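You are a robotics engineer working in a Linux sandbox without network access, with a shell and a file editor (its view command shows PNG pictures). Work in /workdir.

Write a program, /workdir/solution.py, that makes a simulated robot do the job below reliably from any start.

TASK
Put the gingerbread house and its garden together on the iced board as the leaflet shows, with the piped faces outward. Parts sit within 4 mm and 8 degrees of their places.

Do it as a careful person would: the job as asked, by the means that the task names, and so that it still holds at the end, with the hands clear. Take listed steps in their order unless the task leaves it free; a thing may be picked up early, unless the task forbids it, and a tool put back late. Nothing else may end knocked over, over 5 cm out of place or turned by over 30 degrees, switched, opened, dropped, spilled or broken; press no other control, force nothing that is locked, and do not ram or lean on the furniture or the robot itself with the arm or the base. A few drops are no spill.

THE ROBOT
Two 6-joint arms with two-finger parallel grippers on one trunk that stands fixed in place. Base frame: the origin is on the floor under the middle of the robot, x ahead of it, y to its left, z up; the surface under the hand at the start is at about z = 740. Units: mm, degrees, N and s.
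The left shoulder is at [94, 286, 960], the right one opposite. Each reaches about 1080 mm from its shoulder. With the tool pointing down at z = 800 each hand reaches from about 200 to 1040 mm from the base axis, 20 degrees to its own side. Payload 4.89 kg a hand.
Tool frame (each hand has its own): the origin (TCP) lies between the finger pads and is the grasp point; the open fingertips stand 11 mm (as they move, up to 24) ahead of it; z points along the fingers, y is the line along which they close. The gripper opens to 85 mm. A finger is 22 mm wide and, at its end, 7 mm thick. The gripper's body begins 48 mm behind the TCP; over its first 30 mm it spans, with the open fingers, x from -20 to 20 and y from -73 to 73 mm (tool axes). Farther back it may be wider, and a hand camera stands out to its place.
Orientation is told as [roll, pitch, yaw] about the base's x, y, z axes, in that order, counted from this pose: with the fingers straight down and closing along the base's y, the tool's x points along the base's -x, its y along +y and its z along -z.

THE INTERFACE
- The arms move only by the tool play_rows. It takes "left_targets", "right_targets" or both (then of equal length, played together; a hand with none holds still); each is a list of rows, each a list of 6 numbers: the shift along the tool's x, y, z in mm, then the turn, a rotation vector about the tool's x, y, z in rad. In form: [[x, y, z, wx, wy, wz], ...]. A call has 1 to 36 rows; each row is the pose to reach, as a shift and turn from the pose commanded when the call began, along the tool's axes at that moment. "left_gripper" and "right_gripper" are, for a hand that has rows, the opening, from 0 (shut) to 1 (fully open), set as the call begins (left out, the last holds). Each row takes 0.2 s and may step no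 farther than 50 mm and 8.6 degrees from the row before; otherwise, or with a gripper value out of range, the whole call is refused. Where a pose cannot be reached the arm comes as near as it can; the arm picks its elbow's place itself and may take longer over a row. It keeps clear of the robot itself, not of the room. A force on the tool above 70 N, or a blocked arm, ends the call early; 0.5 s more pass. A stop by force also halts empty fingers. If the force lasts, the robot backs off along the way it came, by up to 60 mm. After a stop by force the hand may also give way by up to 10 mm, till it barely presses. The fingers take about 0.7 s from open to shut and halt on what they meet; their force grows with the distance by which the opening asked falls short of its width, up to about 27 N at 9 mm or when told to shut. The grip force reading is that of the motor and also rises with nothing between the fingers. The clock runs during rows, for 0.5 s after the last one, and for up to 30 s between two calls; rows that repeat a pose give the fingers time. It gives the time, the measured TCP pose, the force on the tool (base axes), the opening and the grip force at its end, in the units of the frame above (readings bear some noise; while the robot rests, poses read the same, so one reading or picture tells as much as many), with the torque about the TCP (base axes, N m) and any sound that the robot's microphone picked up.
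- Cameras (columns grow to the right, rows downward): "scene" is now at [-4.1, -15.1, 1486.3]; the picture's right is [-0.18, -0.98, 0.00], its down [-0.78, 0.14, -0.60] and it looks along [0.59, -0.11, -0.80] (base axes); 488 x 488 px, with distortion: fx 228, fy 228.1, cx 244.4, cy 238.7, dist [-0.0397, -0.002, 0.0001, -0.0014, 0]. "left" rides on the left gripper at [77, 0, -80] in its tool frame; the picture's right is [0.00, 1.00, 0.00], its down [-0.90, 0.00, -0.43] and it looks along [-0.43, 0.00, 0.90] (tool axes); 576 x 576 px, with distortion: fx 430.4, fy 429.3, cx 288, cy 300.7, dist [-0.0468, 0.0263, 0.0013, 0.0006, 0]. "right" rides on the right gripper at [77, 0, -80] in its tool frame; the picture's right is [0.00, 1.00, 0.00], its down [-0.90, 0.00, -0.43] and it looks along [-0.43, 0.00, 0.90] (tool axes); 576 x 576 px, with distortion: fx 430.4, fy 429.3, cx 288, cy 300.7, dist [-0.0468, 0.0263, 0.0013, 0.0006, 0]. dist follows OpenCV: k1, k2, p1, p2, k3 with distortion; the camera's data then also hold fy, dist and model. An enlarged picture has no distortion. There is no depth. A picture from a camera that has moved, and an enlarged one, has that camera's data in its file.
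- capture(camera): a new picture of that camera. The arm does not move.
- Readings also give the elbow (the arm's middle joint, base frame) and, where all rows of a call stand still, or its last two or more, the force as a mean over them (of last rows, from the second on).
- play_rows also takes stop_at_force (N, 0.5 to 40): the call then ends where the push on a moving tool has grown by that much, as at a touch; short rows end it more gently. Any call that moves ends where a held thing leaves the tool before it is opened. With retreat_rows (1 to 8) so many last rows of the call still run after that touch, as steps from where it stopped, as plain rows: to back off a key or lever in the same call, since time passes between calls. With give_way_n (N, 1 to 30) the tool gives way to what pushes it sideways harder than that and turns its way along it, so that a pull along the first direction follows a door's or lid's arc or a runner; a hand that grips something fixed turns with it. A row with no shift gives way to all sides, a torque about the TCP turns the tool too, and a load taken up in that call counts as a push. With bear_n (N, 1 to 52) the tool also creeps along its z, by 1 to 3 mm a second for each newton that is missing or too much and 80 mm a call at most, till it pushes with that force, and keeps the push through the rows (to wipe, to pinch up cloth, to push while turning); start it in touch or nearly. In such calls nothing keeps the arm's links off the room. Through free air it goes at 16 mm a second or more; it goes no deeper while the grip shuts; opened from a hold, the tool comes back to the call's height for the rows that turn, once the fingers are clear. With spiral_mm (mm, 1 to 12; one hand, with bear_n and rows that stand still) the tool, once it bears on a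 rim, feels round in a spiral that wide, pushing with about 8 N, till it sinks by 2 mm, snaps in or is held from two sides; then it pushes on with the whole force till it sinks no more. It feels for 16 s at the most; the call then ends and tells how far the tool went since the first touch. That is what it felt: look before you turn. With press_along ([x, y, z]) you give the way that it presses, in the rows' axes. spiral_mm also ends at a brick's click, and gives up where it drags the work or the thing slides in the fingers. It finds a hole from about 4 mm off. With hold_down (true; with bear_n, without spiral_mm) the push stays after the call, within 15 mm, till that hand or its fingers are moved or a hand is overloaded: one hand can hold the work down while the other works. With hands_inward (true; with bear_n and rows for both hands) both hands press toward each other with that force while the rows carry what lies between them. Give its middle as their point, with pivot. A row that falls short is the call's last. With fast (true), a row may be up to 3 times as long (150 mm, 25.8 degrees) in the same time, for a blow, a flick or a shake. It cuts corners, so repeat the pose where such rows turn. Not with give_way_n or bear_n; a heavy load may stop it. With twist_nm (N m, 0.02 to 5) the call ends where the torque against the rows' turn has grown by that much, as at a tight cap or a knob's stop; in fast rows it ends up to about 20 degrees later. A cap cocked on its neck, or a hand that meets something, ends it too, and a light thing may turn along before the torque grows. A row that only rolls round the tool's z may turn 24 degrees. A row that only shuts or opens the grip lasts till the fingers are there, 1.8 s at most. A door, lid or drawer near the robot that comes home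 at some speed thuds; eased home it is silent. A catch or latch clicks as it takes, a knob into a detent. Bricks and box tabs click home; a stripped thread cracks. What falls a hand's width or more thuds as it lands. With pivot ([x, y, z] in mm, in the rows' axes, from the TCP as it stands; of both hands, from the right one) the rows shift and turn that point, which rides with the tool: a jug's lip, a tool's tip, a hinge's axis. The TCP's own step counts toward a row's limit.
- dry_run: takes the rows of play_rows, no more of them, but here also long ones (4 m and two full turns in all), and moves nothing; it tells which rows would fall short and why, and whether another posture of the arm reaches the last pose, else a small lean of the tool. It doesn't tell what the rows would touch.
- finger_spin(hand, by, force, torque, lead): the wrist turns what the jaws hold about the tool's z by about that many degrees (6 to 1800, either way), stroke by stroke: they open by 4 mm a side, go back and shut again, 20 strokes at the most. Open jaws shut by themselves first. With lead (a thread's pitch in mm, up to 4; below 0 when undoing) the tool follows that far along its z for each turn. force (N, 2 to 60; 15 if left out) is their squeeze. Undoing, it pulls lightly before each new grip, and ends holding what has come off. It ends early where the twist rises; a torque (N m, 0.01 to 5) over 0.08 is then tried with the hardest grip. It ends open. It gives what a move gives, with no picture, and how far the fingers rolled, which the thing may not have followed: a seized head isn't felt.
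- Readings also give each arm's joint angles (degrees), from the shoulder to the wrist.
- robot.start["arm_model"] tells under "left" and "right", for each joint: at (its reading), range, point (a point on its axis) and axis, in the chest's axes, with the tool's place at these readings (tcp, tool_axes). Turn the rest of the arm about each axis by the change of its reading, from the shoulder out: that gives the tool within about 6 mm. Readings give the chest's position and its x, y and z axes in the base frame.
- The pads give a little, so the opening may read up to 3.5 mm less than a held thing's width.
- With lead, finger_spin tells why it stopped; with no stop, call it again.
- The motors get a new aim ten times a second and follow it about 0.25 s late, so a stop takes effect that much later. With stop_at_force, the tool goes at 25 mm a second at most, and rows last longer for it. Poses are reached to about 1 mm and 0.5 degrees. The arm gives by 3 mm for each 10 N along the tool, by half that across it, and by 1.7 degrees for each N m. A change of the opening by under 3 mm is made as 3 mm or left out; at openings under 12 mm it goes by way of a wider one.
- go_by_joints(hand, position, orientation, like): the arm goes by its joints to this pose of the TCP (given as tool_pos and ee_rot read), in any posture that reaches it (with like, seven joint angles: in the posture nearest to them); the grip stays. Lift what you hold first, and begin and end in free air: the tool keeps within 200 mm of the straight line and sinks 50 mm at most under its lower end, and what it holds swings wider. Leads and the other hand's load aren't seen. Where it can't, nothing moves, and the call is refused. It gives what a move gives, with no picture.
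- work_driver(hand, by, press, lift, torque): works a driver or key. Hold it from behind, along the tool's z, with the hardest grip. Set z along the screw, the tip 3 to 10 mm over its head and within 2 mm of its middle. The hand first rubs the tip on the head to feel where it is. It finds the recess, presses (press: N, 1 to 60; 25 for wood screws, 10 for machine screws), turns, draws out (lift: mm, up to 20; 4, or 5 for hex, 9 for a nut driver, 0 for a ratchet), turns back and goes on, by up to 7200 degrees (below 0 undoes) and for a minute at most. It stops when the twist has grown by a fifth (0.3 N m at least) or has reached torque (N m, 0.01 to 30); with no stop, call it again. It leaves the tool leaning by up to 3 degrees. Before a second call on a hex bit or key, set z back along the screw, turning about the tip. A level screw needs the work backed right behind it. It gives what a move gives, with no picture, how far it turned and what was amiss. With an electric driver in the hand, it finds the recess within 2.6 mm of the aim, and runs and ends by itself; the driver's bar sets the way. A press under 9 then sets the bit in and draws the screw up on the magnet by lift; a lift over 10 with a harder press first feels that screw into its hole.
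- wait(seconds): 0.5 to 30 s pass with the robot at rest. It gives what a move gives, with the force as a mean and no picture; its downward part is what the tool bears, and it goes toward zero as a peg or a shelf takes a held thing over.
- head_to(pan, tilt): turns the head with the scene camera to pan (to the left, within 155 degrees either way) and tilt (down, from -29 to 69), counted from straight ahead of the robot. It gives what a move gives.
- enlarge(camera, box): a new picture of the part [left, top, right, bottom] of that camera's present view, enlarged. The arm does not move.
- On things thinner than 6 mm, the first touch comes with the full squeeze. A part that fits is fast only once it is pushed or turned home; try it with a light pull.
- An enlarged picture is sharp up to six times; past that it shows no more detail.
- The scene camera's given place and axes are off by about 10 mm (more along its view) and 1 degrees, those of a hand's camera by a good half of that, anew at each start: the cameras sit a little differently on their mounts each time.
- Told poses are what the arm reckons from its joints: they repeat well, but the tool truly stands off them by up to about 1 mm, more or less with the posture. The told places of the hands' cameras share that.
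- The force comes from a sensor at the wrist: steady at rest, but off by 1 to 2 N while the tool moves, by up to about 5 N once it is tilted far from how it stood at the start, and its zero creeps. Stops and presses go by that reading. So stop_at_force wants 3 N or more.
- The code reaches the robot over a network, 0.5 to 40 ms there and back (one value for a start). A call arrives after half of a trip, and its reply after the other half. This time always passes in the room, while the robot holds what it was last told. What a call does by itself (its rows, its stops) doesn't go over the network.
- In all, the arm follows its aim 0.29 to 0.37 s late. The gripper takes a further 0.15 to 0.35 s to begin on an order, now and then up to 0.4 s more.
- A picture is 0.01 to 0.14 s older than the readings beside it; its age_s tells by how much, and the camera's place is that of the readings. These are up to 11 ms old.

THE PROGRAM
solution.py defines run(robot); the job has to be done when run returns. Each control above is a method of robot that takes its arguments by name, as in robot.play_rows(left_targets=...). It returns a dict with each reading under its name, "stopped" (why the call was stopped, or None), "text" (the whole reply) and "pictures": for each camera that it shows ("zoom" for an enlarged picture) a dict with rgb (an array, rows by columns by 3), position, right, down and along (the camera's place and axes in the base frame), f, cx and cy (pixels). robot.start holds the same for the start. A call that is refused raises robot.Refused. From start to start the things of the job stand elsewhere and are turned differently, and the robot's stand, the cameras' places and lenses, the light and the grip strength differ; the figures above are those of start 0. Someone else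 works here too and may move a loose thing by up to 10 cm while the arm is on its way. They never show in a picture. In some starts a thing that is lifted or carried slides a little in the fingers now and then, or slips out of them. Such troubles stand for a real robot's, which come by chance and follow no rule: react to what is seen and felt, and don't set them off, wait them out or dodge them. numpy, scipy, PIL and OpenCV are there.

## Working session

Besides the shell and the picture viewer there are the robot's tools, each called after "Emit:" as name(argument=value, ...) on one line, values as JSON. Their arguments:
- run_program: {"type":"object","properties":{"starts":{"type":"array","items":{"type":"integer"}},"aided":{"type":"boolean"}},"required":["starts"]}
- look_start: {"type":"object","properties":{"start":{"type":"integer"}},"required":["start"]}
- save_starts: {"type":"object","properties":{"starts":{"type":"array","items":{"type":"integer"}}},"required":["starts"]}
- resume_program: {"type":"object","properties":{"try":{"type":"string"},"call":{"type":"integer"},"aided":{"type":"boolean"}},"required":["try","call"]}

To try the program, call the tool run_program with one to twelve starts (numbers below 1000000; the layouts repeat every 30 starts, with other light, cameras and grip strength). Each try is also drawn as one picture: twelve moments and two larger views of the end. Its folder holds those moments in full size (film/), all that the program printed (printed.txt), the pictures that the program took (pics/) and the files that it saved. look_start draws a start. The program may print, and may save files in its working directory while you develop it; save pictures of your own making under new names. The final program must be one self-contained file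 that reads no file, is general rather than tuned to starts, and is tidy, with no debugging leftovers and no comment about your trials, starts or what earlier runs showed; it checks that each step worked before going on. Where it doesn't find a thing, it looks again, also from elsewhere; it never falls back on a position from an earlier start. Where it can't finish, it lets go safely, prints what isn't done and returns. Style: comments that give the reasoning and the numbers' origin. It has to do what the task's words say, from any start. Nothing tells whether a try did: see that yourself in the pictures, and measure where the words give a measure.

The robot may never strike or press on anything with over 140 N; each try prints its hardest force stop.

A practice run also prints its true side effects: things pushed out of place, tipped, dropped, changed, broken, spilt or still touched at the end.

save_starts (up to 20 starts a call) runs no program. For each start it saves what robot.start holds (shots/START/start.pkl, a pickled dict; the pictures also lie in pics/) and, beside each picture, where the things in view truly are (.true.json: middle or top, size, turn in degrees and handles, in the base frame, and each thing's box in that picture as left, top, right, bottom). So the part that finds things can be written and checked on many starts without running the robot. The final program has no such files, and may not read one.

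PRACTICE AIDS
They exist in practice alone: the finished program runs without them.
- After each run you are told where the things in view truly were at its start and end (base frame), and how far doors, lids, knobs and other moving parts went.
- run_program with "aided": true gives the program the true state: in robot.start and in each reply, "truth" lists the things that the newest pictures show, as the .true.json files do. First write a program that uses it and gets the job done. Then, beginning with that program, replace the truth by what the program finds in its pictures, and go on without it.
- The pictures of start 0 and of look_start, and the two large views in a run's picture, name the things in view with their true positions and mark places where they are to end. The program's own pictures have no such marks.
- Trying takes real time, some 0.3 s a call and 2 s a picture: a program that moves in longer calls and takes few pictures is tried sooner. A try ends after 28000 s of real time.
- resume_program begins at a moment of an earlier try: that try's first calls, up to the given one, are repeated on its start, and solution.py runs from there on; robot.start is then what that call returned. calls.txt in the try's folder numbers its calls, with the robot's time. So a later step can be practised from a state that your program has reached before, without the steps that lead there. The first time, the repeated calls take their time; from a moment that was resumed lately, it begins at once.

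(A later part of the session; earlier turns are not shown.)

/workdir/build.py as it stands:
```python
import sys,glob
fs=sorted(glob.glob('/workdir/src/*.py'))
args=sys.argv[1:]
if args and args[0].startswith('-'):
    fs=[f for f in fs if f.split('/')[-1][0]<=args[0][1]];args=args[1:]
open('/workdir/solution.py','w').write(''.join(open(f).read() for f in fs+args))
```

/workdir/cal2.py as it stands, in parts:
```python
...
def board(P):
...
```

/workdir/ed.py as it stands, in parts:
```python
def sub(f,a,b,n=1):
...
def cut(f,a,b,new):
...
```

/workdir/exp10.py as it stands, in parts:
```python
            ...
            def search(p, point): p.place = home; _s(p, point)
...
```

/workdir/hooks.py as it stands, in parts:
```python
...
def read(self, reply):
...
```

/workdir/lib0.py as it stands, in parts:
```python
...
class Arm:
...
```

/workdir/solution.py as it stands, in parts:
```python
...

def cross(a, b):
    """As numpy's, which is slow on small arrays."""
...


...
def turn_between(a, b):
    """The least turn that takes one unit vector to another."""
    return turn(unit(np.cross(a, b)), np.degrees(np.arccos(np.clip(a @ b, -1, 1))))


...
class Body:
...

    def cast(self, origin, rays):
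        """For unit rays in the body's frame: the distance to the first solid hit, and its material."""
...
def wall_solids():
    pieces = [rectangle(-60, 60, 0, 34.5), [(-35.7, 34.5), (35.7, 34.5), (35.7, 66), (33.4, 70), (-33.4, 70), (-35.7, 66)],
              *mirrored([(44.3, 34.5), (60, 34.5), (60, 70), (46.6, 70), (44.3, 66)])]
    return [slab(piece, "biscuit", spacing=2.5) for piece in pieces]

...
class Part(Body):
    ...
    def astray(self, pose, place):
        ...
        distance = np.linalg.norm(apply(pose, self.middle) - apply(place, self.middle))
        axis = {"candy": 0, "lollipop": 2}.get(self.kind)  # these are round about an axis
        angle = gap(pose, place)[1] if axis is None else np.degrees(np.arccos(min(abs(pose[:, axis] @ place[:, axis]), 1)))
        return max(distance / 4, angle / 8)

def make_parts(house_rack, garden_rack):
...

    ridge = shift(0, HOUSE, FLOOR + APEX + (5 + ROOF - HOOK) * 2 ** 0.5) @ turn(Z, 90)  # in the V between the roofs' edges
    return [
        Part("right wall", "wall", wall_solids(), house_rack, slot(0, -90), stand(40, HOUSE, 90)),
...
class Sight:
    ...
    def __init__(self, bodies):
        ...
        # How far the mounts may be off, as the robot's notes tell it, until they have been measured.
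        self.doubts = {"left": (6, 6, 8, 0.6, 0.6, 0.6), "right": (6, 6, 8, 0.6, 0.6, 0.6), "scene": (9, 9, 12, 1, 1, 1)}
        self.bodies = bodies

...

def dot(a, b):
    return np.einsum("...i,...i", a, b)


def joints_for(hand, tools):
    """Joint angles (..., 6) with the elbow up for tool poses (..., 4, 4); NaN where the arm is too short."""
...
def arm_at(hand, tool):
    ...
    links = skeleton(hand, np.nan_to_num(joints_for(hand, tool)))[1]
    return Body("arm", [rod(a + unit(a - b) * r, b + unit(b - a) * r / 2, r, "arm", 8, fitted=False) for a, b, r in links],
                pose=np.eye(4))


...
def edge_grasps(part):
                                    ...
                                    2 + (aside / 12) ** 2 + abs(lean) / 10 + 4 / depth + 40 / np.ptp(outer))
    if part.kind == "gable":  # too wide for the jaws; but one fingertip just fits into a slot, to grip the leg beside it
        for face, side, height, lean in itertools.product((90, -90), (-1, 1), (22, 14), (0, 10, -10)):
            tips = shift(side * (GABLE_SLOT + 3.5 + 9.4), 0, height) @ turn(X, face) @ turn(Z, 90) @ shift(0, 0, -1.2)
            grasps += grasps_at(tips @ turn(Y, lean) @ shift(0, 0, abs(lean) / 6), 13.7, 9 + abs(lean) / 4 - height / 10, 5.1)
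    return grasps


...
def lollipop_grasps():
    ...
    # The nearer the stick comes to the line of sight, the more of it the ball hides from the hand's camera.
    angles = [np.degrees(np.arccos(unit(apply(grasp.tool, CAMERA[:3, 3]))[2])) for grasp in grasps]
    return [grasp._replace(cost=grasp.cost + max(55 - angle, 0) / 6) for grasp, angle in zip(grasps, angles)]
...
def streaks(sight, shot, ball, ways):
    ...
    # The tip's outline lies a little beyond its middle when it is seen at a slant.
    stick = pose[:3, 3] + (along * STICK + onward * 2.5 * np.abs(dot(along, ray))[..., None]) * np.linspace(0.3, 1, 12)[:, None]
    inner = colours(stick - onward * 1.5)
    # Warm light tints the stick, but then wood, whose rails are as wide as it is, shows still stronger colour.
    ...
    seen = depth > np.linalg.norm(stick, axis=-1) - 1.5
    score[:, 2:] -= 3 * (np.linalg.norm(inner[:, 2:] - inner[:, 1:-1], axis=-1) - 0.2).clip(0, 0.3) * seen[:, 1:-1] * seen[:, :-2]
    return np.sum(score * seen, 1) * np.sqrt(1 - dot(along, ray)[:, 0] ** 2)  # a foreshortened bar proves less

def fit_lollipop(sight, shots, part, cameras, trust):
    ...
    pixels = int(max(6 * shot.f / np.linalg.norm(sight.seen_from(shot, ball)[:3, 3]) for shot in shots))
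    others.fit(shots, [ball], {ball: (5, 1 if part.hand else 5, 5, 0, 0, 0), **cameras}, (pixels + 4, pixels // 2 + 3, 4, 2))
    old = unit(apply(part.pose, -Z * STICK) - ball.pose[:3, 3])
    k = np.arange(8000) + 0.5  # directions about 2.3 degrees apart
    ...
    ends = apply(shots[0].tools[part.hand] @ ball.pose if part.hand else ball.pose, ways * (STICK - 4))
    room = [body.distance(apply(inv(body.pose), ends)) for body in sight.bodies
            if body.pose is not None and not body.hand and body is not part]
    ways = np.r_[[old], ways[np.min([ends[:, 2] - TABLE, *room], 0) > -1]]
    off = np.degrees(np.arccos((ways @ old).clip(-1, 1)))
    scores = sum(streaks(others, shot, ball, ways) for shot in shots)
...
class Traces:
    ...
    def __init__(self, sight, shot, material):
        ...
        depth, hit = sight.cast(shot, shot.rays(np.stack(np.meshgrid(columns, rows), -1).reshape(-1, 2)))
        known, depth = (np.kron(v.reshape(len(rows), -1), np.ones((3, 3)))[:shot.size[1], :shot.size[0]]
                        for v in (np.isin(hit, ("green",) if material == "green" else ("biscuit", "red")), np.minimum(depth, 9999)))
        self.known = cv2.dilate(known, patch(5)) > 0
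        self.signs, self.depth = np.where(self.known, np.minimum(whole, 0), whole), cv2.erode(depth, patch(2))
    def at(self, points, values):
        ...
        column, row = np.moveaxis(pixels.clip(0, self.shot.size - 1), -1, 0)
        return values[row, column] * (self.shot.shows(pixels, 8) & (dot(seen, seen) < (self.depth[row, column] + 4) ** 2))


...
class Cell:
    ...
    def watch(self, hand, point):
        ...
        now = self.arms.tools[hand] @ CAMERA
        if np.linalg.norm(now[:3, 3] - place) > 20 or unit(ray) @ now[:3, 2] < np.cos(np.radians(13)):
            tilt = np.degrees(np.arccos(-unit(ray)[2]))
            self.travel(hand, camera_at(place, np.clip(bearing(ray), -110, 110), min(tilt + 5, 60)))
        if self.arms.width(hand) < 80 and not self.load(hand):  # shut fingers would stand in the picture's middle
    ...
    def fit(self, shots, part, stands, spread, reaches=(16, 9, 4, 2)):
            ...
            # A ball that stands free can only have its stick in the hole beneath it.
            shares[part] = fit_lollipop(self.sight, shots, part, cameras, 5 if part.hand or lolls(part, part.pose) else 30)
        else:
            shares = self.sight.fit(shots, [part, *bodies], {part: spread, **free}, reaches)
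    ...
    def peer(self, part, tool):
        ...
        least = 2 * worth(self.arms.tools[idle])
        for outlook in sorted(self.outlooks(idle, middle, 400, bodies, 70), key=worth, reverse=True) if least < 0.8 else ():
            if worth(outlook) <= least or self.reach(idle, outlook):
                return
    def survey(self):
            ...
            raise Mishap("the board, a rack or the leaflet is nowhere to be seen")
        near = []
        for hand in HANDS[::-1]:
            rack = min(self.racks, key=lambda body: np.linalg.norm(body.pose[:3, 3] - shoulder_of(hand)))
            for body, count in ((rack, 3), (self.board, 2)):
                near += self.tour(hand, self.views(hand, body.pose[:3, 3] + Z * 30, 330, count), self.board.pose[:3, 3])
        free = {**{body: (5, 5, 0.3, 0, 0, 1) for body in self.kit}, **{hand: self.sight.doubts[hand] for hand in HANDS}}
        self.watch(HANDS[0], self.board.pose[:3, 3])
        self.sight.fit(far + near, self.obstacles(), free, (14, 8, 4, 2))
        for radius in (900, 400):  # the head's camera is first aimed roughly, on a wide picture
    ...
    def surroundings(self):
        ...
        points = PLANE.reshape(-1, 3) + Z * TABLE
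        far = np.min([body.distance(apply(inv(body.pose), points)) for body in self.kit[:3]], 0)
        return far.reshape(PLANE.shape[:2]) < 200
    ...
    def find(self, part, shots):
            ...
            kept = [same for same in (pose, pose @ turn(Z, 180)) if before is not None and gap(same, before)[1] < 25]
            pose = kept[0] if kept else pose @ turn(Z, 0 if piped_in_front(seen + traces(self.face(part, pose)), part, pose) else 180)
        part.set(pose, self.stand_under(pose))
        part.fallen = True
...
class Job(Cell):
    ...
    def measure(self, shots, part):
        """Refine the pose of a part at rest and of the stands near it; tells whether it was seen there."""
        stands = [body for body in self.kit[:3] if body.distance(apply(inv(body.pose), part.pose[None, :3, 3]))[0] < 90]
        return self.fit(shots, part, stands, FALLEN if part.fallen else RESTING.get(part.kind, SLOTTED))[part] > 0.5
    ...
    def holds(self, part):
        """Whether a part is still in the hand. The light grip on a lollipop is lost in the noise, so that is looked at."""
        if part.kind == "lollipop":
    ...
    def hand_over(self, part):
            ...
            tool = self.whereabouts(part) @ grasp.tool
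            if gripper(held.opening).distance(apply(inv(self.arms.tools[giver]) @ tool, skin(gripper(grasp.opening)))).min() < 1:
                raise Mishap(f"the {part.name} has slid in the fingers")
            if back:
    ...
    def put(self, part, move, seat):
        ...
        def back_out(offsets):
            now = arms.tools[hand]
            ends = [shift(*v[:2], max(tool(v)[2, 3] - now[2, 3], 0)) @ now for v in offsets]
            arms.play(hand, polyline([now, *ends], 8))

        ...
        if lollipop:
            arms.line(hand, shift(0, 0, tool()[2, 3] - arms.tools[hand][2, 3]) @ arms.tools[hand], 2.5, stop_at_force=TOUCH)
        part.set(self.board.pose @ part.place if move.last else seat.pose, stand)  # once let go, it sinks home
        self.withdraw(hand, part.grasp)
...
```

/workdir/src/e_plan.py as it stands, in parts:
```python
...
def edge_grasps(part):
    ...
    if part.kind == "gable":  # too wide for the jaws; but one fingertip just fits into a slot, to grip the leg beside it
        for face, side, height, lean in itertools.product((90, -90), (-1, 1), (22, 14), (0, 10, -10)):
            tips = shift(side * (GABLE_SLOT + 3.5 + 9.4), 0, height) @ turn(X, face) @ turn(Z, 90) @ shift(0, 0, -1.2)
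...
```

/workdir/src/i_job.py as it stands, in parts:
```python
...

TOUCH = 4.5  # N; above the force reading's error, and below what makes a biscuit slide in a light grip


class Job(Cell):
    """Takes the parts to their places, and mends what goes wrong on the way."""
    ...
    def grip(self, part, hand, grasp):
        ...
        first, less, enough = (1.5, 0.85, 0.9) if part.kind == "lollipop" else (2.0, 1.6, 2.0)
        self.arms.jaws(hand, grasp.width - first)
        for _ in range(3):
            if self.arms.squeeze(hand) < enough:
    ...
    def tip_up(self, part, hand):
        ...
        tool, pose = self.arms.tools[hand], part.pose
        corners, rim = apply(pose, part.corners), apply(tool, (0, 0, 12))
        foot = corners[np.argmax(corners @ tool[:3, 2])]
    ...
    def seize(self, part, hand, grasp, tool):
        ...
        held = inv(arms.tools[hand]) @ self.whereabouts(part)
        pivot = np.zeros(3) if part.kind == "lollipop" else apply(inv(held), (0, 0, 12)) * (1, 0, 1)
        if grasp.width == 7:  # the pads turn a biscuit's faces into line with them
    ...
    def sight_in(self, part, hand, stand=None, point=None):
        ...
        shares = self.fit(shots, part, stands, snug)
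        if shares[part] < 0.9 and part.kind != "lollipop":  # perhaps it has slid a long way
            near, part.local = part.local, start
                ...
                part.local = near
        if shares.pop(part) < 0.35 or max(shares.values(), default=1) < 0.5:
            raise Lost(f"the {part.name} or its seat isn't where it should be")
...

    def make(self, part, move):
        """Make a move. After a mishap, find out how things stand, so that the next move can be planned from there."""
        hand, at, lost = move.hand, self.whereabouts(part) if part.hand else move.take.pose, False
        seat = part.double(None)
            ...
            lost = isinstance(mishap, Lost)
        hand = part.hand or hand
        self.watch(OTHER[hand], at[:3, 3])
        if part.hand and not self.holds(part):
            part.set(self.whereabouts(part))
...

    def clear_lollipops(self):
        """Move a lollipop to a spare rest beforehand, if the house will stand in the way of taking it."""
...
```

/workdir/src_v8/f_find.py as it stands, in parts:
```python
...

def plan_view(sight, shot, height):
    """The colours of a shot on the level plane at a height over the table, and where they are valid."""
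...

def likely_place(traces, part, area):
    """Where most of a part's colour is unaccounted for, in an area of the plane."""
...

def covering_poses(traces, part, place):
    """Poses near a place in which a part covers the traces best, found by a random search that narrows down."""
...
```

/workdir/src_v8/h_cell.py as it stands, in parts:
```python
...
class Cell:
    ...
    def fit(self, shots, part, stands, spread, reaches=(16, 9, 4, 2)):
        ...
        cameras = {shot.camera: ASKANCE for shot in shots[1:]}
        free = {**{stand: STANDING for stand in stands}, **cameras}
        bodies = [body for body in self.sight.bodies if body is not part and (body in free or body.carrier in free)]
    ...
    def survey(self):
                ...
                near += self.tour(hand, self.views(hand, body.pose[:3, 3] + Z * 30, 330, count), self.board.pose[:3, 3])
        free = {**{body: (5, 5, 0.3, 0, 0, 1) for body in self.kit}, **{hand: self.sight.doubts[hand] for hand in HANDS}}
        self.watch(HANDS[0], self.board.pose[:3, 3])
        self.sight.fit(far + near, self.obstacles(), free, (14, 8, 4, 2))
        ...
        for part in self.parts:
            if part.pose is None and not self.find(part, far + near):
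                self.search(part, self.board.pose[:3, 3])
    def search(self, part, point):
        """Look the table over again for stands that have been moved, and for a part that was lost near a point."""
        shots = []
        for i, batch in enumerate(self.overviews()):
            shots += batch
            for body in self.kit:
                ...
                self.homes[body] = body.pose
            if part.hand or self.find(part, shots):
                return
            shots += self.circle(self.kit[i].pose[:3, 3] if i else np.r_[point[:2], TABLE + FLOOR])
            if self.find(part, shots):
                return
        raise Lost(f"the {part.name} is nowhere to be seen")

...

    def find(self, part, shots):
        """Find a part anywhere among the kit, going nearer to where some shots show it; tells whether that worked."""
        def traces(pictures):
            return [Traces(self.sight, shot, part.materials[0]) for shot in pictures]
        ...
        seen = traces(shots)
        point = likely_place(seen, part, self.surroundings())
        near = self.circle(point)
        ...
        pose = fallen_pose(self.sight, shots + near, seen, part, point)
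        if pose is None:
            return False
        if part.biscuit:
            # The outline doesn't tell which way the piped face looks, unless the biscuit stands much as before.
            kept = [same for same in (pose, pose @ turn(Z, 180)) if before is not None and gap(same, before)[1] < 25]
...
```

```bash
cd /workdir && sed -n 221,410p src/e_plan.py; cat hooks.py; cat ed.py; cat smoke.py; cat sh.sh
```

```text
    above = np.concatenate([np.linspace(foot, raised(hand, foot, TABLE + 300), 9) for foot in joints[1:]])
    return 10 / (room + 0.5) - 10 / 8.5 + 100 / arm - 100 / 35 + 5 * (arm_clearance(hand, above, others, 6) < min(arm - 2, 6))


def plan_moves(part, goal, spares, others, shunned=(), at_first=None):
    """The cheapest moves that bring a part, from its rest or from a hand, to a seat of the goal, and their cost.

    This is Dijkstra's search over rests and grasps. Crowding is slow to work out, so that is only done when a
    candidate comes to the front of the queue. With `at_first`, the first move is made among these bodies instead,
    and only to a spare rest.
    """
    holds = [part.hold(), part.grasp] if part.hand else []
    grasps = holds + grasps_of(part)
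    tools = np.array([grasp.tool for grasp in grasps])
    rests = [[] if part.hand else seats_at(part, part.pose), goal, *spares]
    seats = [seat for rest in rests for seat in rest]
    rest_of = np.repeat(np.arange(len(rests)), [len(rest) for rest in rests])
    cost = np.zeros((2, len(grasps), len(seats)))
    for (h, hand), (s, seat) in itertools.product(enumerate(HANDS), enumerate(seats)):
        # With the fingers nearer to level than 25 degrees, the wrist would come too close to the table.
        cost[h, :, s] = np.where(tools[:, :, 2] @ seat.pose[2] < -0.42, reach_costs(hand, tools, seat, shunned), np.inf)
        if holds:  # a lollipop can be laid down as it was taken, however it has turned in the fingers since
            cost[h, 0 if lolls(part, seat.pose) else 1, s] = np.inf
    put_cost = np.where(rest_of == 0, np.inf, cost + np.where(rest_of == 1, 0, REGRASP))
    ahead = put_cost.min(2)
    queue, order, done = [], itertools.count(), set()

    def push(total, guess, *entry):
        if np.isfinite(total + guess):
            heapq.heappush(queue, (total + guess, next(order), total, guess, *entry))

    def take_from(rest, total, path):
        for h, g, s in np.argwhere(np.isfinite(cost + ahead[..., None]) & (rest_of == rest)):
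            if g >= len(holds):
                push(total + grasps[g].cost + cost[h, g, s], ahead[h, g], False, (*path, (h, g, s)))

    @functools.lru_cache(None)
    def crowded(h, g, s, early):
        return np.inf if early and rest_of[s] == 1 else crowding(HANDS[h], grasps[g], seats[s], early or others)

    for g in range(len(holds)):
        push(0.0, 0.0, True, ((HANDS.index(part.hand), g, 0),))
    take_from(0, 0.0, ())
    while queue:
        _, _, total, guess, checked, path = heapq.heappop(queue)
        h, g, s = path[-1]
        holding = len(path) % 2
        early = tuple(at_first) if at_first and len(path) <= 2 else None
        state = (h, g, bool(early)) if holding else rest_of[s]
        if state in done:
            continue
        if not checked:
            push(total + crowded(h, g, s, early), guess, True, path)
            continue
        done.add(state)
        if holding:
            for s in np.flatnonzero(np.isfinite(put_cost[h, g])):
                push(total + put_cost[h, g, s], 0.0, False, (*path, (h, g, s)))
        elif state == 1:
            return total, [Move(HANDS[h], grasps[g], seats[s], seats[to], rest_of[to] == 1)
                           for (h, g, s), (_, _, to) in zip(path[::2], path[1::2])]
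        else:
            take_from(state, total, path)
    return np.inf, []


def handovers(part, giver, held, others):
    """Tool poses at which a hand can offer a biscuit that it has in some grasp, each with a good grasp for the other."""
    taker, rng = OTHER[giver], np.random.default_rng(0)
    poses = np.tile(np.eye(4), (5000, 1, 1))  # of the part, with its middle over the kit and higher than the leaflet
    poses[:, :3, :3] = Rotation.random(len(poses), rng).as_matrix()
    poses[:, :3, 3] = rng.uniform((560, -120, 1020), (760, 120, 1160), (len(poses), 3)) - poses[:, :3, :3] @ part.middle

    def effort(hand, tools):
        cost = np.maximum(strain(hand, tools), strain(hand, tools @ shift(0, 0, -2 * BACK)))
        return np.where(tools[:, 2, 2] < 0.1, cost, np.inf)

    # A biscuit that stands out level from the fingers may swing down.
    lever = poses[:, :2, :3] @ (part.middle - apply(held.tool, (0, 0, 15)))
    offers = effort(giver, poses @ held.tool) + np.linalg.norm(lever, axis=1) / 15
    poses, offers = poses[offers < 5], offers[offers < 5]
    ranked = []
    for grasp in sorted(grasps_of(part), key=lambda grasp: grasp.cost):
        tool, points = inv(held.tool) @ grasp.tool, skin(gripper(grasp.opening))
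        room = gripper(held.opening).distance(apply(tool, points)).min()
        if room > 3.5:
            apart = [shift(0, 0, back) @ tool for back in (15, 40)] + [tool @ shift(0, 0, -back) for back in (15, 40)]
            room = min(room, gripper(held.opening).distance(swept(points, apart).reshape(-1, 3)).min())
        if room > 3.5:
            costs = offers + effort(taker, poses @ grasp.tool) + grasp.cost + 20 / room
            ranked += [(costs[i], poses[i], grasp) for i in np.argsort(costs)[:8] if np.isfinite(costs[i])]
        if len(ranked) > 200:
            break
    for _, pose, grasp in sorted(ranked, key=lambda entry: entry[0]):
        tools = {giver: pose @ held.tool, taker: pose @ grasp.tool}
        limbs = {hand: [arm_at(hand, tool), gripper(40).double(tool)] for hand, tool in tools.items()}
        if all(arm_clearance(hand, joints_for(hand, np.array([tool, tool @ shift(0, 0, -2 * BACK)])),
                             others + limbs[OTHER[hand]], 25) >= 25 for hand, tool in tools.items()):
            yield tools[giver], grasp


def plan_rescue(part, others, shunned):
    """A move that lifts a biscuit by whatever grasp will do, and hands it over; in a list, which may be empty."""
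    if not part.biscuit:
        return []
    if part.hand:
        return [Move(part.hand, part.grasp, None, None, False)] * any(handovers(part, part.hand, part.hold(), others))
    grasps, ranked = grasps_of(part, True), []
    tools, seats = np.array([grasp.tool for grasp in grasps]), seats_at(part, part.pose, 70)
    for hand in HANDS:
        costs = reach_costs(hand, tools, seats[0], shunned) + [grasp.cost for grasp in grasps]
        ranked += [(costs[g], hand, grasps[g]) for g in np.flatnonzero(np.isfinite(costs))]
    best, moves = np.inf, []
    for cost, hand, grasp in sorted(ranked, key=lambda entry: entry[0]):
        cost += crowding(hand, grasp, seats[0], others) if cost < best else 0
        for seat in seats if cost < best else ():
            held = grasp._replace(tool=inv(seat.pose) @ seats[0].pose @ grasp.tool)
            if any(handovers(part, hand, held, others)):
                best, moves = cost, [Move(hand, held, seat, None, False)]
                break
    return moves


def open_spots(kit, count=5):
    """Places on the table amid the kit, well apart, with room for a lollipop and the fingers round it."""
    hull = ConvexHull(np.concatenate([apply(body.pose, body.corners)[:, :2] for body in kit])).equations
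    grid = np.array([(x, y, TABLE) for x in range(300, 1000, 15) for y in range(-700, 700, 15)])
    grid = grid[(grid[:, :2] @ hull[:, :2].T + hull[:, 2]).max(1) < -30]
    room = np.min([body.distance(apply(inv(body.pose), grid + Z * 5)) - 25 * (body.name == "leaflet") for body in kit], 0)
    spots = []
    while len(spots) < count and room.max() > 32:
        spots.append(grid[room.argmax()])
        room[np.linalg.norm(grid - spots[-1], axis=1) < 110] = 0
    return spots


def raised(hand, joints, level):
    """The arm swung up about its shoulder, keeping the tool's attitude, until the TCP is at a level."""
    steps = joints - np.outer(np.arange(0, 60, 0.5), (0, 1, 0, 1, 0, 0))
    steps = steps[:max(1, np.argmin(np.r_[np.all((steps > JOINT_LOW - 1)[:, [1, 3]], 1), False]))]
    return steps[np.argmax(np.r_[skeleton(hand, steps[:-1])[0][:, 2, 3] >= level, True])]


def between(hand, start, end):
    """Joint angles after one posture up to another, so close that the tool steps 35 mm or 7 degrees at most."""
    tools = skeleton(hand, np.linspace(start, end, 21))[0]
    most = max(max(distance / 35, angle / 7) for distance, angle in map(gap, tools, tools[1:]))
    return np.linspace(start, end, int(20 * most + 0.999) + 1)[1:]


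def plan_route(hand, start, goal, points, bodies):
    """The tool poses of the lowest clear way up, across and down; None if there is none.

    `points` are those of the gripper and its load, in the tool frame.
    """
    def room(joints):
        finer = np.r_[joints, (joints[1:] + joints[:-1]) / 2]
        hand_room = min(clearance(apply(tool, points), 0, bodies, 30) for tool in skeleton(hand, finer)[0])
        return np.array([hand_room, arm_clearance(hand, finer, bodies, 30)])

    def climb(pose, level):
        """The way from a pose up to a level; it may be as tight as the pose itself is."""
        foot = joints_for(hand, pose)
        wanted = np.minimum(room(foot[None]) - 2, 6)
        # It swings up at once, or first goes straight up, backs off, or steps out from under the leaflet's top edge.
        for away in (0 * Z, 60 * Z, -60 * pose[:3, 2], -110 * pose[:3, 2], *(70 * heading(np.arange(0, 360, 45)))):
            knee = joints_for(hand, shift(away) @ pose)
            if np.all((knee > JOINT_LOW - 3) & (knee < JOINT_HIGH + 3)):
                leg = np.r_[[foot], between(hand, foot, knee), between(hand, knee, raised(hand, knee, level))]
                if np.all(room(leg) >= wanted):
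                    return leg
        return None

    ends = joints_for(hand, np.array([start, goal]))
    if not np.isfinite(ends).all() or room(ends[1:]).min() < 0:
        return None
    for level in range(int(TABLE) + 200, int(TABLE) + 600, 40):
        up, down = climb(start, level), climb(goal, level)
        if up is not None and down is not None:
            across = np.r_[up[-1:], between(hand, up[-1], down[-1])]
            if np.all(room(across) >= 25):
                return skeleton(hand, np.r_[up[1:], across[1:-1], down[::-1]])[0]
    return None


# ---- dev hooks
import pickle, time, traceback, os
np.set_printoptions(suppress=True, precision=2, linewidth=170)
_LOG = open('log.txt', 'w'); _N = [0]; _ROBOT = [None]; _JOB = [None]; _SHOTS = {}; _TRUTH = [None]
def log(*a):
    print(*a, file=_LOG, flush=True)
def _deg(p): return to_step(p) * [1, 1, 1, 57.3, 57.3, 57.3]
def _state(S): return dict(mounts=dict(S.mounts), bodies={b.name: (b.local, b.carrier.name if b.carrier else None, b.hand) for b in S.bodies})
_shoot = Arms.shoot
def shoot(self, camera, box=None):
    s = _shoot(self, camera, box); s.n = len(_SHOTS); _SHOTS[s.n] = 1
    pickle.dump(dict(camera=camera, told=s.told, f=s.f, centre=s.centre, rgb=s.rgb.clip(0, 255).round().astype('u1'), tools=s.tools, w={h: self.width(h) for h in HANDS}, truth=_TRUTH[0]), open('s%03d.pkl' % s.n, 'wb'))
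    return s
Arms.shoot = shoot
_fit = Sight.fit
def fit(self, shots, bodies, free, reaches=(10, 6, 3, 2)):
    if not _JOB[0] or self is not _JOB[0].sight or self.doubts and len(bodies) < 9: return _fit(self, shots, bodies, free, reaches)
    a = _state(self); r = _fit(self, shots, bodies, free, reaches); b = _state(self); _N[0] += 1
    pickle.dump(dict(before=a, after=b, shots=[s.n for s in shots], bodies=[x.name for x in bodies], free={getattr(k, 'name', k): v for k, v in free.items()}, reaches=reaches), open('f%03d.pkl' % _N[0], 'wb'))
    log('   fit', _N[0], [s.n for s in shots][:3], *['%s %s %.2f;' % (k.name, _deg(inv(a['bodies'][k.name][0]) @ k.local).round(1), r.get(k, -1)) for k in free if not isinstance(k, str)], 'max %.2f' % max([v for k, v in r.items() if not k.hand] or [0]))
    return r
Sight.fit = fit
_read = Arms.read
_CALL = [0]
def read(self, reply):
    r = _read(self, reply)
    if r: log('   STOP call', _CALL[0], r[:130], reply['left_ft_force'], reply['right_ft_force'])
    if reply.get('sound'): log('   SOUND', reply['sound'])
    return r
Arms.read = read
_jaws = Arms.jaws
def jaws(self, hand, opening):
    _jaws(self, hand, opening)
    if self.squeeze(hand) > .5 or opening < 8 or 19.9 < opening < 23: log('   jaws %.1f -> %.1f, %.1f N' % (opening, self.width(hand), self.reading[hand + '_grip_force']))
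Arms.jaws = jaws
class _Count:
    def __init__(s, r): s.r = r; s.start = r.start; s.Refused = r.Refused
    def __getattr__(s, k):
        def f(**kw):
            _CALL[0] += 1; r = getattr(s.r, k)(**kw); _TRUTH[0] = r.get('truth'); return r
        return f
def _wrap(cls, name, after=None):
    f = getattr(cls, name)
    def g(self, *a, **k):
        t = time.time(); log(name, 'call', _CALL[0], *[x.name if isinstance(x, Body) else (x.hand, 'last' if x.last else 'spare' if x.put else 'RESCUE w%.0f slant %.0f' % (x.grasp.width, np.degrees(np.arccos(min(1, abs(x.grasp.tool[1, 1]))))), 'tilt %d/%d' % tuple(np.degrees(np.arccos(-(s.pose @ x.grasp.tool)[2, 2].clip(-1, 1))) if s else -1 for s in (x.take, x.put))) if isinstance(x, Move) else x if isinstance(x, str) else '' for x in a])
        r = f(self, *a, **k)
        if after: after(self, r, *a)
        if time.time() - t > (10 if name == 'plan' else 80): log('  ', name, 'took %.0fs' % (time.time() - t))
        return r
    setattr(cls, name, g)
def _placed(job, r, part, shots, last=True):
    if last: log('   => off', _deg(inv(job.board.pose @ part.place) @ part.pose).round(1), '%.2f' % job.astray(part))
def _surveyed(job, r):
    log('   mounts', *[_deg(job.sight.mounts[h]) for h in HANDS]); log('  ', *['%s %s %.1f;' % (b.name, b.pose[:3, 3].round(1), bearing(b.pose[:3, 0])) for b in job.kit + job.parts[-2:] if b.pose is not None])
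_wrap(Job, 'take', lambda j, r, p, m: log('   width %.1f force %.1f' % (j.arms.width(m.hand), j.arms.reading[m.hand + '_grip_force'])))
_wrap(Job, 'put'); _wrap(Job, 'lay'); _wrap(Job, 'peer', lambda j, r, p, t: log('   idle at', j.arms.tools[OTHER[p.hand]][:3, 3].round())); _wrap(Job, 'check', _placed); _wrap(Job, 'search', lambda j, r, *a: _surveyed(j, r)); _wrap(Job, 'plan', lambda j, r, *a: log('   cost %.1f moves %d' % (r[0], len(r[1])))); _wrap(Job, 'survey', _surveyed); _wrap(Arms, 'feel_in', lambda a, r, h: log('   ', str(a.reading['stopped'])[:200]))
_wrap(Job, 'hand_over', lambda j, r, p: log('   handed', p.hand, j.arms.width(p.hand), j.arms.squeeze(p.hand)))
def _found(j, r, p, shots):
    if r and p.kind != 'lollipop':
        c = apply(p.pose, p.middle); T = sorted(_TRUTH[0] or [], key=lambda t: np.linalg.norm(c - t['centre']))[:1]
        log('   found', c.round(1), 'y', p.pose[:3, 1], 'z', p.pose[:3, 2], *[(t['name'], (c - t['centre']).round(1), t.get('tilt'), t.get('yaw')) for t in T])
    else: log('   found', r)
_wrap(Job, 'find', _found); _wrap(Job, 'face'); _wrap(Job, 'inspect')
_init = Job.__init__
def init(self, robot):
    _init(self, robot); _JOB[0] = self
Job.__init__ = init
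_minit = Mishap.__init__
def minit(self, *a):
    log('MISHAP call', _CALL[0], *a); Exception.__init__(self, *a)
Mishap.__init__ = minit
_run = run
def run(robot):
    t = time.time()
    try: _run(_Count(robot))
    except Exception: log(traceback.format_exc()[-900:]); print(traceback.format_exc()[-190:])
    log('real %.0fs' % (time.time() - t))
def sub(f,a,b,n=1):
    f='/workdir/src/'+[x for x in __import__('os').listdir('/workdir/src') if x.startswith(f+'_')][0]
    s=open(f).read(); assert s.count(a)>=1,(f,a)
    if n==1: assert s.count(a)==1,(f,a,s.count(a))
    open(f,'w').write(s.replace(a,b))
def cut(f,a,b,new):
    "replace from the start of a up to (not including) b"
    f='/workdir/src/'+[x for x in __import__('os').listdir('/workdir/src') if x.startswith(f+'_')][0]
    s=open(f).read(); assert s.count(a)==1,(a,s.count(a)); i=s.index(a); j=s.index(b,i) if b else len(s)
    open(f,'w').write(s[:i]+new+s[j:])
import pickle,runpy
class R:
    class Refused(Exception): pass
    start=pickle.load(open('shots/0/start.pkl','rb'))
    def __getattr__(s,k):
        def f(**kw): raise R.Refused('smoke '+k)
        return f
runpy.run_path('solution.py')['run'](R())
#!/bin/bash
# sh.sh RUN FROMPATTERN : compact log
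awk -v p="$2" '$0~p{f=1} f' runs/*$1/log.txt | sed 's/the force on the tool changed by as much as was asked.*/touch/; s/; the commanded.*//; s/stopped in //; s/ lollipop//g; s/  */ /g; s/\[ /[/g; s/-0\. /0 /g; s/\. / /g; s/\.\]/]/g' | grep -v -E "^ mounts|^peer|^ idle|^ width|fit [0-9]+ \[[0-9, ]*\] max|fit [0-9]+ \[[0-9, ]*\] (house rack|garden rack|leaflet|board)" | sed -E 's/^ fit ([0-9]+) \[([0-9]+)[^]]*\]/ f\1 s\2/; s/ max [0-9.]+//; s/^ board.*(red \[)/ \1/' | cut -c1-${3:-150}
```

```bash
cd /workdir && cp -r src src_v9 && cat > /tmp/e.py <<'EOF'
import sys; sys.path.insert(0,'/workdir')
from ed import *
# (a)
sub('i','''        self.arms.jaws(hand, grasp.width - first)
''','''        self.arms.jaws(hand, grasp.width - (2.5 if part.biscuit and grasp.width > 7 else first))  # edges give more
''')
sub('e','(90, -90), (-1, 1), (22, 14), (0, 10, -10)','(90, -90), (-1, 1), (24, 14), (0, 10, -10)')
cut('i','''        if shares[part] < 0.9 and part.kind != "lollipop":''','''        if shares.pop(part)''','''        for enough, swing in () if part.kind == "lollipop" else ((0.9, 0), (0.6, 18), (0.6, -18)):
            if shares[part] < enough:  # perhaps it has slid or swung a long way
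                best, part.local = part.local, shift(PADS) @ turn(Y, swing) @ shift(-PADS) @ start
                self.sight.fit(shots, [part], {part: (*12 - 11.5 * across, *0.5 + 4 * across)}, (60, 40, 25, 16, 9))
                others = self.fit(shots, part, stands, snug)
                if others[part] > shares[part] + 0.08:
                    shares = others
                else:
                    part.local = best
''')
sub('i','''apply(tool, (0, 0, 12))''','''apply(tool, PADS)''')
sub('i','''apply(inv(held), (0, 0, 12))''','''apply(inv(held), PADS)''')
sub('i','''slide in a light grip

''','''slide in a light grip
PADS = Z * 12  # in the tool frame, about the middle of where the pads touch a biscuit

''')
# (b)
cut('i','''        hand = part.hand or hand
        self.watch(OTHER[hand], at[:3, 3])
''','''    def clear_lollipops''','''        try:
            self.take_stock(part, hand, at[:3, 3], lost)
        except Mishap:  # a held part may yet slip out on the way to a lookout
            self.take_stock(part, hand, at[:3, 3], True)

''')
sub('i','''    def make(self, part, move):
        """Make a move. After a mishap, find out how things stand, so that the next move can be planned from there."""
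''','''    def take_stock(self, part, hand, point, lost):
        """Find out how things stand after a move, so that the next one can be planned from there."""
        hand = part.hand or hand
        self.watch(OTHER[hand], point)
        if part.hand and not self.holds(part):
            part.set(self.whereabouts(part))
            self.withdraw(hand, part.grasp)
            lost = True
        if lost:
            self.search(part, self.arms.tools[hand][:3, 3])

    def make(self, part, move):
        """Make a move, or as much of it as works."""
''')
# (c)
cut('f','def likely_place(','def covering_poses','''def likely_place(traces, part, odds):
    """Where most of a part's colour is unaccounted for, weighed by the odds of each cell of the plane."""
    heights = np.array([6, 16, 28, 45, 70])
    scores = np.zeros((len(heights), *odds.shape), np.float32)
    for score, height in zip(scores, heights):
        points = PLANE[odds > 0] + Z * (TABLE + height)
        score[odds > 0] = (sum(trace.at(points, trace.signs) for trace in traces) - 0.5).clip(0)
        score[:] = cv2.GaussianBlur(score, (0, 0), part.radius / 3 / CELL) * odds
    k, i, j = np.unravel_index(scores.argmax(), scores.shape)
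    return PLANE[i, j] + Z * (TABLE + heights[k])


''')
sub('f','''def plan_view(sight''','''def distances_from(point):
    return np.linalg.norm((PLANE - point)[..., :2], axis=-1)


def plan_view(sight''')
sub('h','''not self.find(part, far + near):''','''not self.find_lollipop(part, far + near):''')
sub('h','''        shots = []
        for i, batch in enumerate(self.overviews()):
''','''        shots, nearness = [], 1 / (1 + (distances_from(point) / 250) ** 2)  # what falls seldom gets far
        for i, batch in enumerate(self.overviews()):
''')
sub('h','''            if part.hand or self.find(part, shots):''','''            if part.hand or self.find(part, shots, nearness):''')
sub('h','''            if self.find(part, shots):
                return
        raise''','''            if self.find(part, shots, nearness):
                return
        raise''')
sub('h','''    def find(self, part, shots):
        """Find a part anywhere among the kit, going nearer to where some shots show it; tells whether that worked."""
''','''    def find(self, part, shots, odds):
        """Find a part anywhere among the kit, going nearer to where some shots show it; tells whether that worked.

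        The `odds` of a place where it isn't found are lowered for the next try.
        """
''')
sub('h','''likely_place(seen, part, self.surroundings())''','''likely_place(seen, part, odds * self.surroundings())''')
sub('h','''        if pose is None:
            return False
        if part.biscuit:''','''        if pose is None:
            odds[distances_from(point) < 80] *= 0.3
            return False
        if part.biscuit:''')
EOF
python3 /tmp/e.py && sed -i 's/def _found(j, r, p, shots):/def _found(j, r, p, shots, odds=None):/' hooks.py && grep -n "likely_place\|\.find(" *.py | grep -v "^solution\|^sol_" | head; awk 'length>120{print FILENAME": "FNR": "length}' src/*.py
```

```text
tf.py:11:        tr=[Traces(S,k,p.materials[0]) for k in far];pl=likely_place(tr,p,c.surroundings());t1=time.time()-t
src/b_model.py: 29: 123
src/b_model.py: 174: 123
src/b_model.py: 189: 123
src/c_vision.py: 69: 121
src/d_arm.py: 107: 123
src/e_plan.py: 79: 121
src/e_plan.py: 82: 126
src/e_plan.py: 222: 126
src/e_plan.py: 288: 121
src/e_plan.py: 349: 122
src/f_find.py: 111: 128
src/f_find.py: 124: 130
src/f_find.py: 139: 125
src/f_find.py: 180: 132
src/f_find.py: 189: 122
src/h_cell.py: 117: 123
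src/h_cell.py: 192: 124
src/h_cell.py: 213: 121
src/h_cell.py: 282: 134
src/i_job.py: 26: 123
src/i_job.py: 124: 129
src/i_job.py: 218: 124
```

```bash
cd /workdir && cat > /tmp/e.py <<'EOF'
import sys; sys.path.insert(0,'/workdir')
from ed import *
sub('b','''    pieces = [rectangle(-60, 60, 0, 34.5), [(-35.7, 34.5), (35.7, 34.5), (35.7, 66), (33.4, 70), (-33.4, 70), (-35.7, 66)],
''','''    pieces = [rectangle(-60, 60, 0, 34.5),
              [(-35.7, 34.5), (35.7, 34.5), (35.7, 66), (33.4, 70), (-33.4, 70), (-35.7, 66)],
''')
sub('b','''        axis = {"candy": 0, "lollipop": 2}.get(self.kind)  # these are round about an axis
        angle = gap(pose, place)[1] if axis is None else np.degrees(np.arccos(min(abs(pose[:, axis] @ place[:, axis]), 1)))
''','''        axis = {"candy": 0, "lollipop": 2}.get(self.kind)  # these are round about an axis
        angle = gap(pose, place)[1] if axis is None else arccos(abs(pose[:, axis] @ place[:, axis]))
''')
sub('a','''def cross(a, b):''','''def arccos(cosine):
    return np.degrees(np.arccos(np.clip(cosine, -1, 1)))


def dot(a, b):
    return np.einsum("...i,...i", a, b)


def cross(a, b):''')
sub('d','''def dot(a, b):
    return np.einsum("...i,...i", a, b)


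''','')
sub('a','np.degrees(np.arccos(np.clip(a @ b, -1, 1)))','arccos(a @ b)')
sub('e','np.degrees(np.arccos(unit(apply(grasp.tool, CAMERA[:3, 3]))[2]))','arccos(unit(apply(grasp.tool, CAMERA[:3, 3]))[2])')
sub('f','''    off = np.degrees(np.arccos((ways @ old).clip(-1, 1)))''','''    off = arccos(ways @ old)''')
sub('h','''            tilt = np.degrees(np.arccos(-unit(ray)[2]))
            self.travel(hand, camera_at(place, np.clip(bearing(ray), -110, 110), min(tilt + 5, 60)))''','''            self.travel(hand, camera_at(place, np.clip(bearing(ray), -110, 110), min(arccos(-unit(ray)[2]) + 5, 60)))''')
sub('h','''unit(ray) @ now[:3, 2] < np.cos(np.radians(13)):''','''arccos(unit(ray) @ now[:3, 2]) > 13:''')
sub('b','''    ridge = shift(0, HOUSE, FLOOR + APEX + (5 + ROOF - HOOK) * 2 ** 0.5) @ turn(Z, 90)  # in the V between the roofs' edges
''','''    # The candy stick, 5 mm in radius, lies in the V between the roofs' upper edges.
    ridge = shift(0, HOUSE, FLOOR + APEX + (5 + ROOF - HOOK) * 2 ** 0.5) @ turn(Z, 90)
''')
sub('c','''        self.doubts = {"left": (6, 6, 8, 0.6, 0.6, 0.6), "right": (6, 6, 8, 0.6, 0.6, 0.6), "scene": (9, 9, 12, 1, 1, 1)}
''','''        self.doubts = {"scene": (9, 9, 12, 1, 1, 1), **dict.fromkeys(("left", "right"), (6, 6, 8, 0.6, 0.6, 0.6))}
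''')
sub('d','''    return Body("arm", [rod(a + unit(a - b) * r, b + unit(b - a) * r / 2, r, "arm", 8, fitted=False) for a, b, r in links],
                pose=np.eye(4))
''','''    rods = [rod(a + unit(a - b) * r, b + unit(b - a) * r / 2, r, "arm", 8, fitted=False) for a, b, r in links]
    return Body("arm", rods, pose=np.eye(4))
''')
sub('e','''    if part.kind == "gable":  # too wide for the jaws; but one fingertip just fits into a slot, to grip the leg beside it
''','''    if part.kind == "gable":  # too wide for the jaws; but a fingertip just fits into a slot, to grip the leg beside it
''')
sub('e','''            grasps += grasps_at(tips @ turn(Y, lean) @ shift(0, 0, abs(lean) / 6), 13.7, 9 + abs(lean) / 4 - height / 10, 5.1)
''','''            grasps += grasps_at(tips @ turn(Y, lean) @ shift(0, 0, abs(lean) / 6), 13.7,
                                9 + abs(lean) / 4 - height / 10, 5.1)
''')
sub('e','''    return 10 / (room + 0.5) - 10 / 8.5 + 100 / arm - 100 / 35 + 5 * (arm_clearance(hand, above, others, 6) < min(arm - 2, 6))
''','''    trapped = arm_clearance(hand, above, others, 6) < min(arm - 2, 6)  # as under the leaflet's top edge
    return 10 / (room + 0.5) - 10 / 8.5 + 100 / arm - 100 / 35 + 5 * trapped
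''')
sub('e','''    """Tool poses at which a hand can offer a biscuit that it has in some grasp, each with a good grasp for the other."""''',
 '''    """Tool poses at which a hand can offer a biscuit that it holds, each with a good grasp for the other hand."""''')
sub('e','''    room = np.min([body.distance(apply(inv(body.pose), grid + Z * 5)) - 25 * (body.name == "leaflet") for body in kit], 0)
''','''    room = np.min([body.distance_from(grid + Z * 5) - 25 * (body.name == "leaflet") for body in kit], 0)
''')
sub('a','''    def cast(self, origin, rays):''','''    def distance_from(self, points):
        """The same for points in the base frame."""
        return self.distance(apply(inv(self.pose), points))

    def cast(self, origin, rays):''')
sub('f','''    room = [body.distance(apply(inv(body.pose), ends)) for body in sight.bodies
''','''    room = [body.distance_from(ends) for body in sight.bodies
''')
sub('h','''body.distance(apply(inv(body.pose), points)) for body in self.kit[:3]''','''body.distance_from(points) for body in self.kit[:3]''')
sub('i','''body.distance(apply(inv(body.pose), part.pose[None, :3, 3]))[0] < 90]''','''body.distance_from(part.pose[None, :3, 3])[0] < 90]''')
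sub('f','''    stick = pose[:3, 3] + (along * STICK + onward * 2.5 * np.abs(dot(along, ray))[..., None]) * np.linspace(0.3, 1, 12)[:, None]
''','''    tip = along * STICK + onward * 2.5 * np.abs(dot(along, ray))[..., None]
    stick = pose[:3, 3] + tip * np.linspace(0.3, 1, 12)[:, None]
''')
sub('f','''    score[:, 2:] -= 3 * (np.linalg.norm(inner[:, 2:] - inner[:, 1:-1], axis=-1) - 0.2).clip(0, 0.3) * seen[:, 1:-1] * seen[:, :-2]
''','''    breaks = np.linalg.norm(inner[:, 2:] - inner[:, 1:-1], axis=-1)  # a stick has one colour all along
    score[:, 2:] -= 3 * (breaks - 0.2).clip(0, 0.3) * seen[:, 1:-1] * seen[:, :-2]
''')
sub('f','''    others.fit(shots, [ball], {ball: (5, 1 if part.hand else 5, 5, 0, 0, 0), **cameras}, (pixels + 4, pixels // 2 + 3, 4, 2))
''','''    free = {ball: (5, 1 if part.hand else 5, 5, 0, 0, 0), **cameras}
    others.fit(shots, [ball], free, (pixels + 4, pixels // 2 + 3, 4, 2))
''')
sub('f','''        known, depth = (np.kron(v.reshape(len(rows), -1), np.ones((3, 3)))[:shot.size[1], :shot.size[0]]
                        for v in (np.isin(hit, ("green",) if material == "green" else ("biscuit", "red")), np.minimum(depth, 9999)))
''','''        alike = np.isin(hit, ("green",) if material == "green" else ("biscuit", "red"))
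        known, depth = (np.kron(v.reshape(len(rows), -1), np.ones((3, 3)))[:shot.size[1], :shot.size[0]]
                        for v in (alike, np.minimum(depth, 9999)))
''')
sub('f','''        return values[row, column] * (self.shot.shows(pixels, 8) & (dot(seen, seen) < (self.depth[row, column] + 4) ** 2))
''','''        hidden = dot(seen, seen) >= (self.depth[row, column] + 4) ** 2
        return values[row, column] * (self.shot.shows(pixels, 8) & ~hidden)
''')
sub('h','''            shares[part] = fit_lollipop(self.sight, shots, part, cameras, 5 if part.hand or lolls(part, part.pose) else 30)
''','''            trust = 5 if part.hand or lolls(part, part.pose) else 30
            shares[part] = fit_lollipop(self.sight, shots, part, cameras, trust)
''')
sub('h','''        for outlook in sorted(self.outlooks(idle, middle, 400, bodies, 70), key=worth, reverse=True) if least < 0.8 else ():
''','''        outlooks = self.outlooks(idle, middle, 400, bodies, 70) if least < 0.8 else []
        for outlook in sorted(outlooks, key=worth, reverse=True):
''')
sub('h','''        near = []
        for hand in HANDS[::-1]:
''','''        near, middle = [], self.board.pose[:3, 3]
        for hand in HANDS[::-1]:
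''')
sub('h','''Z * 30, 330, count), self.board.pose[:3, 3])''','''Z * 30, 330, count), middle)''')
sub('h','''        self.watch(HANDS[0], self.board.pose[:3, 3])
''','''        self.watch(HANDS[0], middle)
''')
sub('h','''            pose = kept[0] if kept else pose @ turn(Z, 0 if piped_in_front(seen + traces(self.face(part, pose)), part, pose) else 180)
''','''            if kept:
                pose = kept[0]
            elif not piped_in_front(seen + traces(self.face(part, pose)), part, pose):
                pose = pose @ turn(Z, 180)
''')
sub('i','''        """Whether a part is still in the hand. The light grip on a lollipop is lost in the noise, so that is looked at."""''',
'''        """Whether a part is still in the hand. The light grip on a lollipop can't be felt, so that is looked at."""''')
sub('i','''            if gripper(held.opening).distance(apply(inv(self.arms.tools[giver]) @ tool, skin(gripper(grasp.opening)))).min() < 1:
''','''            giving = gripper(held.opening).double(self.arms.tools[giver])
            if giving.distance_from(apply(tool, skin(gripper(grasp.opening)))).min() < 1:
''')
sub('i','''            arms.line(hand, shift(0, 0, tool()[2, 3] - arms.tools[hand][2, 3]) @ arms.tools[hand], 2.5, stop_at_force=TOUCH)
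''','''            now = arms.tools[hand]
            arms.line(hand, shift(0, 0, tool()[2, 3] - now[2, 3]) @ now, 2.5, stop_at_force=TOUCH)
''')
EOF
python3 /tmp/e.py; awk 'length>120{print FILENAME": "FNR": "length}' src/*.py; python3 build.py hooks.py && python3 smoke.py && python3 -m pyflakes solution.py 2>&1 | head; grep -n "np.degrees(np.arccos" src/*.py
```

```text
src/h_cell.py: 214: 121
Stopped, as smoke play_rows.
Stopped, as smoke play_rows.
Stopped, as smoke play_rows.
Not in place: right wall, left wall, door gable, window gable, right roof, left roof, candy stick, tall tree, short tree, fence, red lollipop, yellow lollipop.
python3.13: No module named pyflakes
src/a_geom.py:23:    return np.degrees(np.arccos(np.clip(cosine, -1, 1)))
```

```bash
cd /workdir && cat > /tmp/e.py <<'EOF'
import sys; sys.path.insert(0,'/workdir')
from ed import *
sub('h','''        free = {**{body: (5, 5, 0.3, 0, 0, 1) for body in self.kit}, **{hand: self.sight.doubts[hand] for hand in HANDS}}
''','''        free = {**dict.fromkeys(self.kit, (5, 5, 0.3, 0, 0, 1)), **{hand: self.sight.doubts[hand] for hand in HANDS}}
''')
sub('h','''{**{stand: STANDING for stand in stands}, **cameras}''','''{**dict.fromkeys(stands, STANDING), **cameras}''')
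EOF
python3 /tmp/e.py; awk 'length>120{print FILENAME": "FNR": "length}' src/*.py; python3 build.py hooks.py && python3 smoke.py | tail -1 | cut -c1-60
cat > unused.py <<'EOF'
import ast,collections,re,glob
src=''.join(open(f).read() for f in sorted(glob.glob('/workdir/src/*.py')))
t=ast.parse(src)
words=collections.Counter()
for n in ast.walk(t):
    if isinstance(n,ast.Name) and isinstance(n.ctx,ast.Load): words[n.id]+=1
    if isinstance(n,ast.Attribute) and isinstance(n.ctx,ast.Load): words[n.attr]+=1
for n in ast.walk(t):
    if isinstance(n,(ast.FunctionDef,ast.ClassDef)) and not words[n.name]: print('unused def',n.name)
    if isinstance(n,ast.Name) and isinstance(n.ctx,ast.Store) and not words[n.id]: print('unused name',n.id,n.lineno)
    if isinstance(n,ast.Attribute) and isinstance(n.ctx,ast.Store) and not words[n.attr]: print('unused attr',n.attr,n.lineno)
    if isinstance(n,ast.FunctionDef):
        used={m.id for m in ast.walk(n) if isinstance(m,ast.Name) and isinstance(m.ctx,ast.Load)}
        for a in n.args.args:
            if a.arg not in used and a.arg!='self': print('unused arg',n.name,a.arg)
        for m in ast.walk(n):
            if isinstance(m,ast.Name) and isinstance(m.ctx,ast.Store) and m.id not in used and m.id!='_': print('unused local',n.name,m.id)
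import builtins
defined={n.name for n in ast.walk(t) if isinstance(n,(ast.FunctionDef,ast.ClassDef))}|{n.id for n in ast.walk(t) if isinstance(n,ast.Name) and isinstance(n.ctx,ast.Store)}|{a.arg for a in ast.walk(t) if isinstance(a,ast.arg)}|set(dir(builtins))|{(a.asname or a.name) for a in ast.walk(t) if isinstance(a,ast.alias)}|{h.name for h in ast.walk(t) if isinstance(h,ast.ExceptHandler)}
for n in ast.walk(t):
    if isinstance(n,ast.Name) and n.id not in defined: print('UNDEFINED',n.id,n.lineno)
EOF
python3 unused.py
```

```text
Not in place: right wall, left wall, door gable, window gabl
unused local likely_poses score
unused local likely_poses score
unused def run
unused name _ 1165
unused name _ 760
unused name _ 775
unused name _ 1034
unused name _ 1357
unused name _ 1409
unused name _ 1474
unused name _ 1833
unused name _ 2093
unused name _ 536
unused name _ 985
unused name _ 985
unused name _ 1322
unused name _ 2081
unused name _ 1188
unused name _ 1188
unused name _ 1001
unused name _ 1001
```

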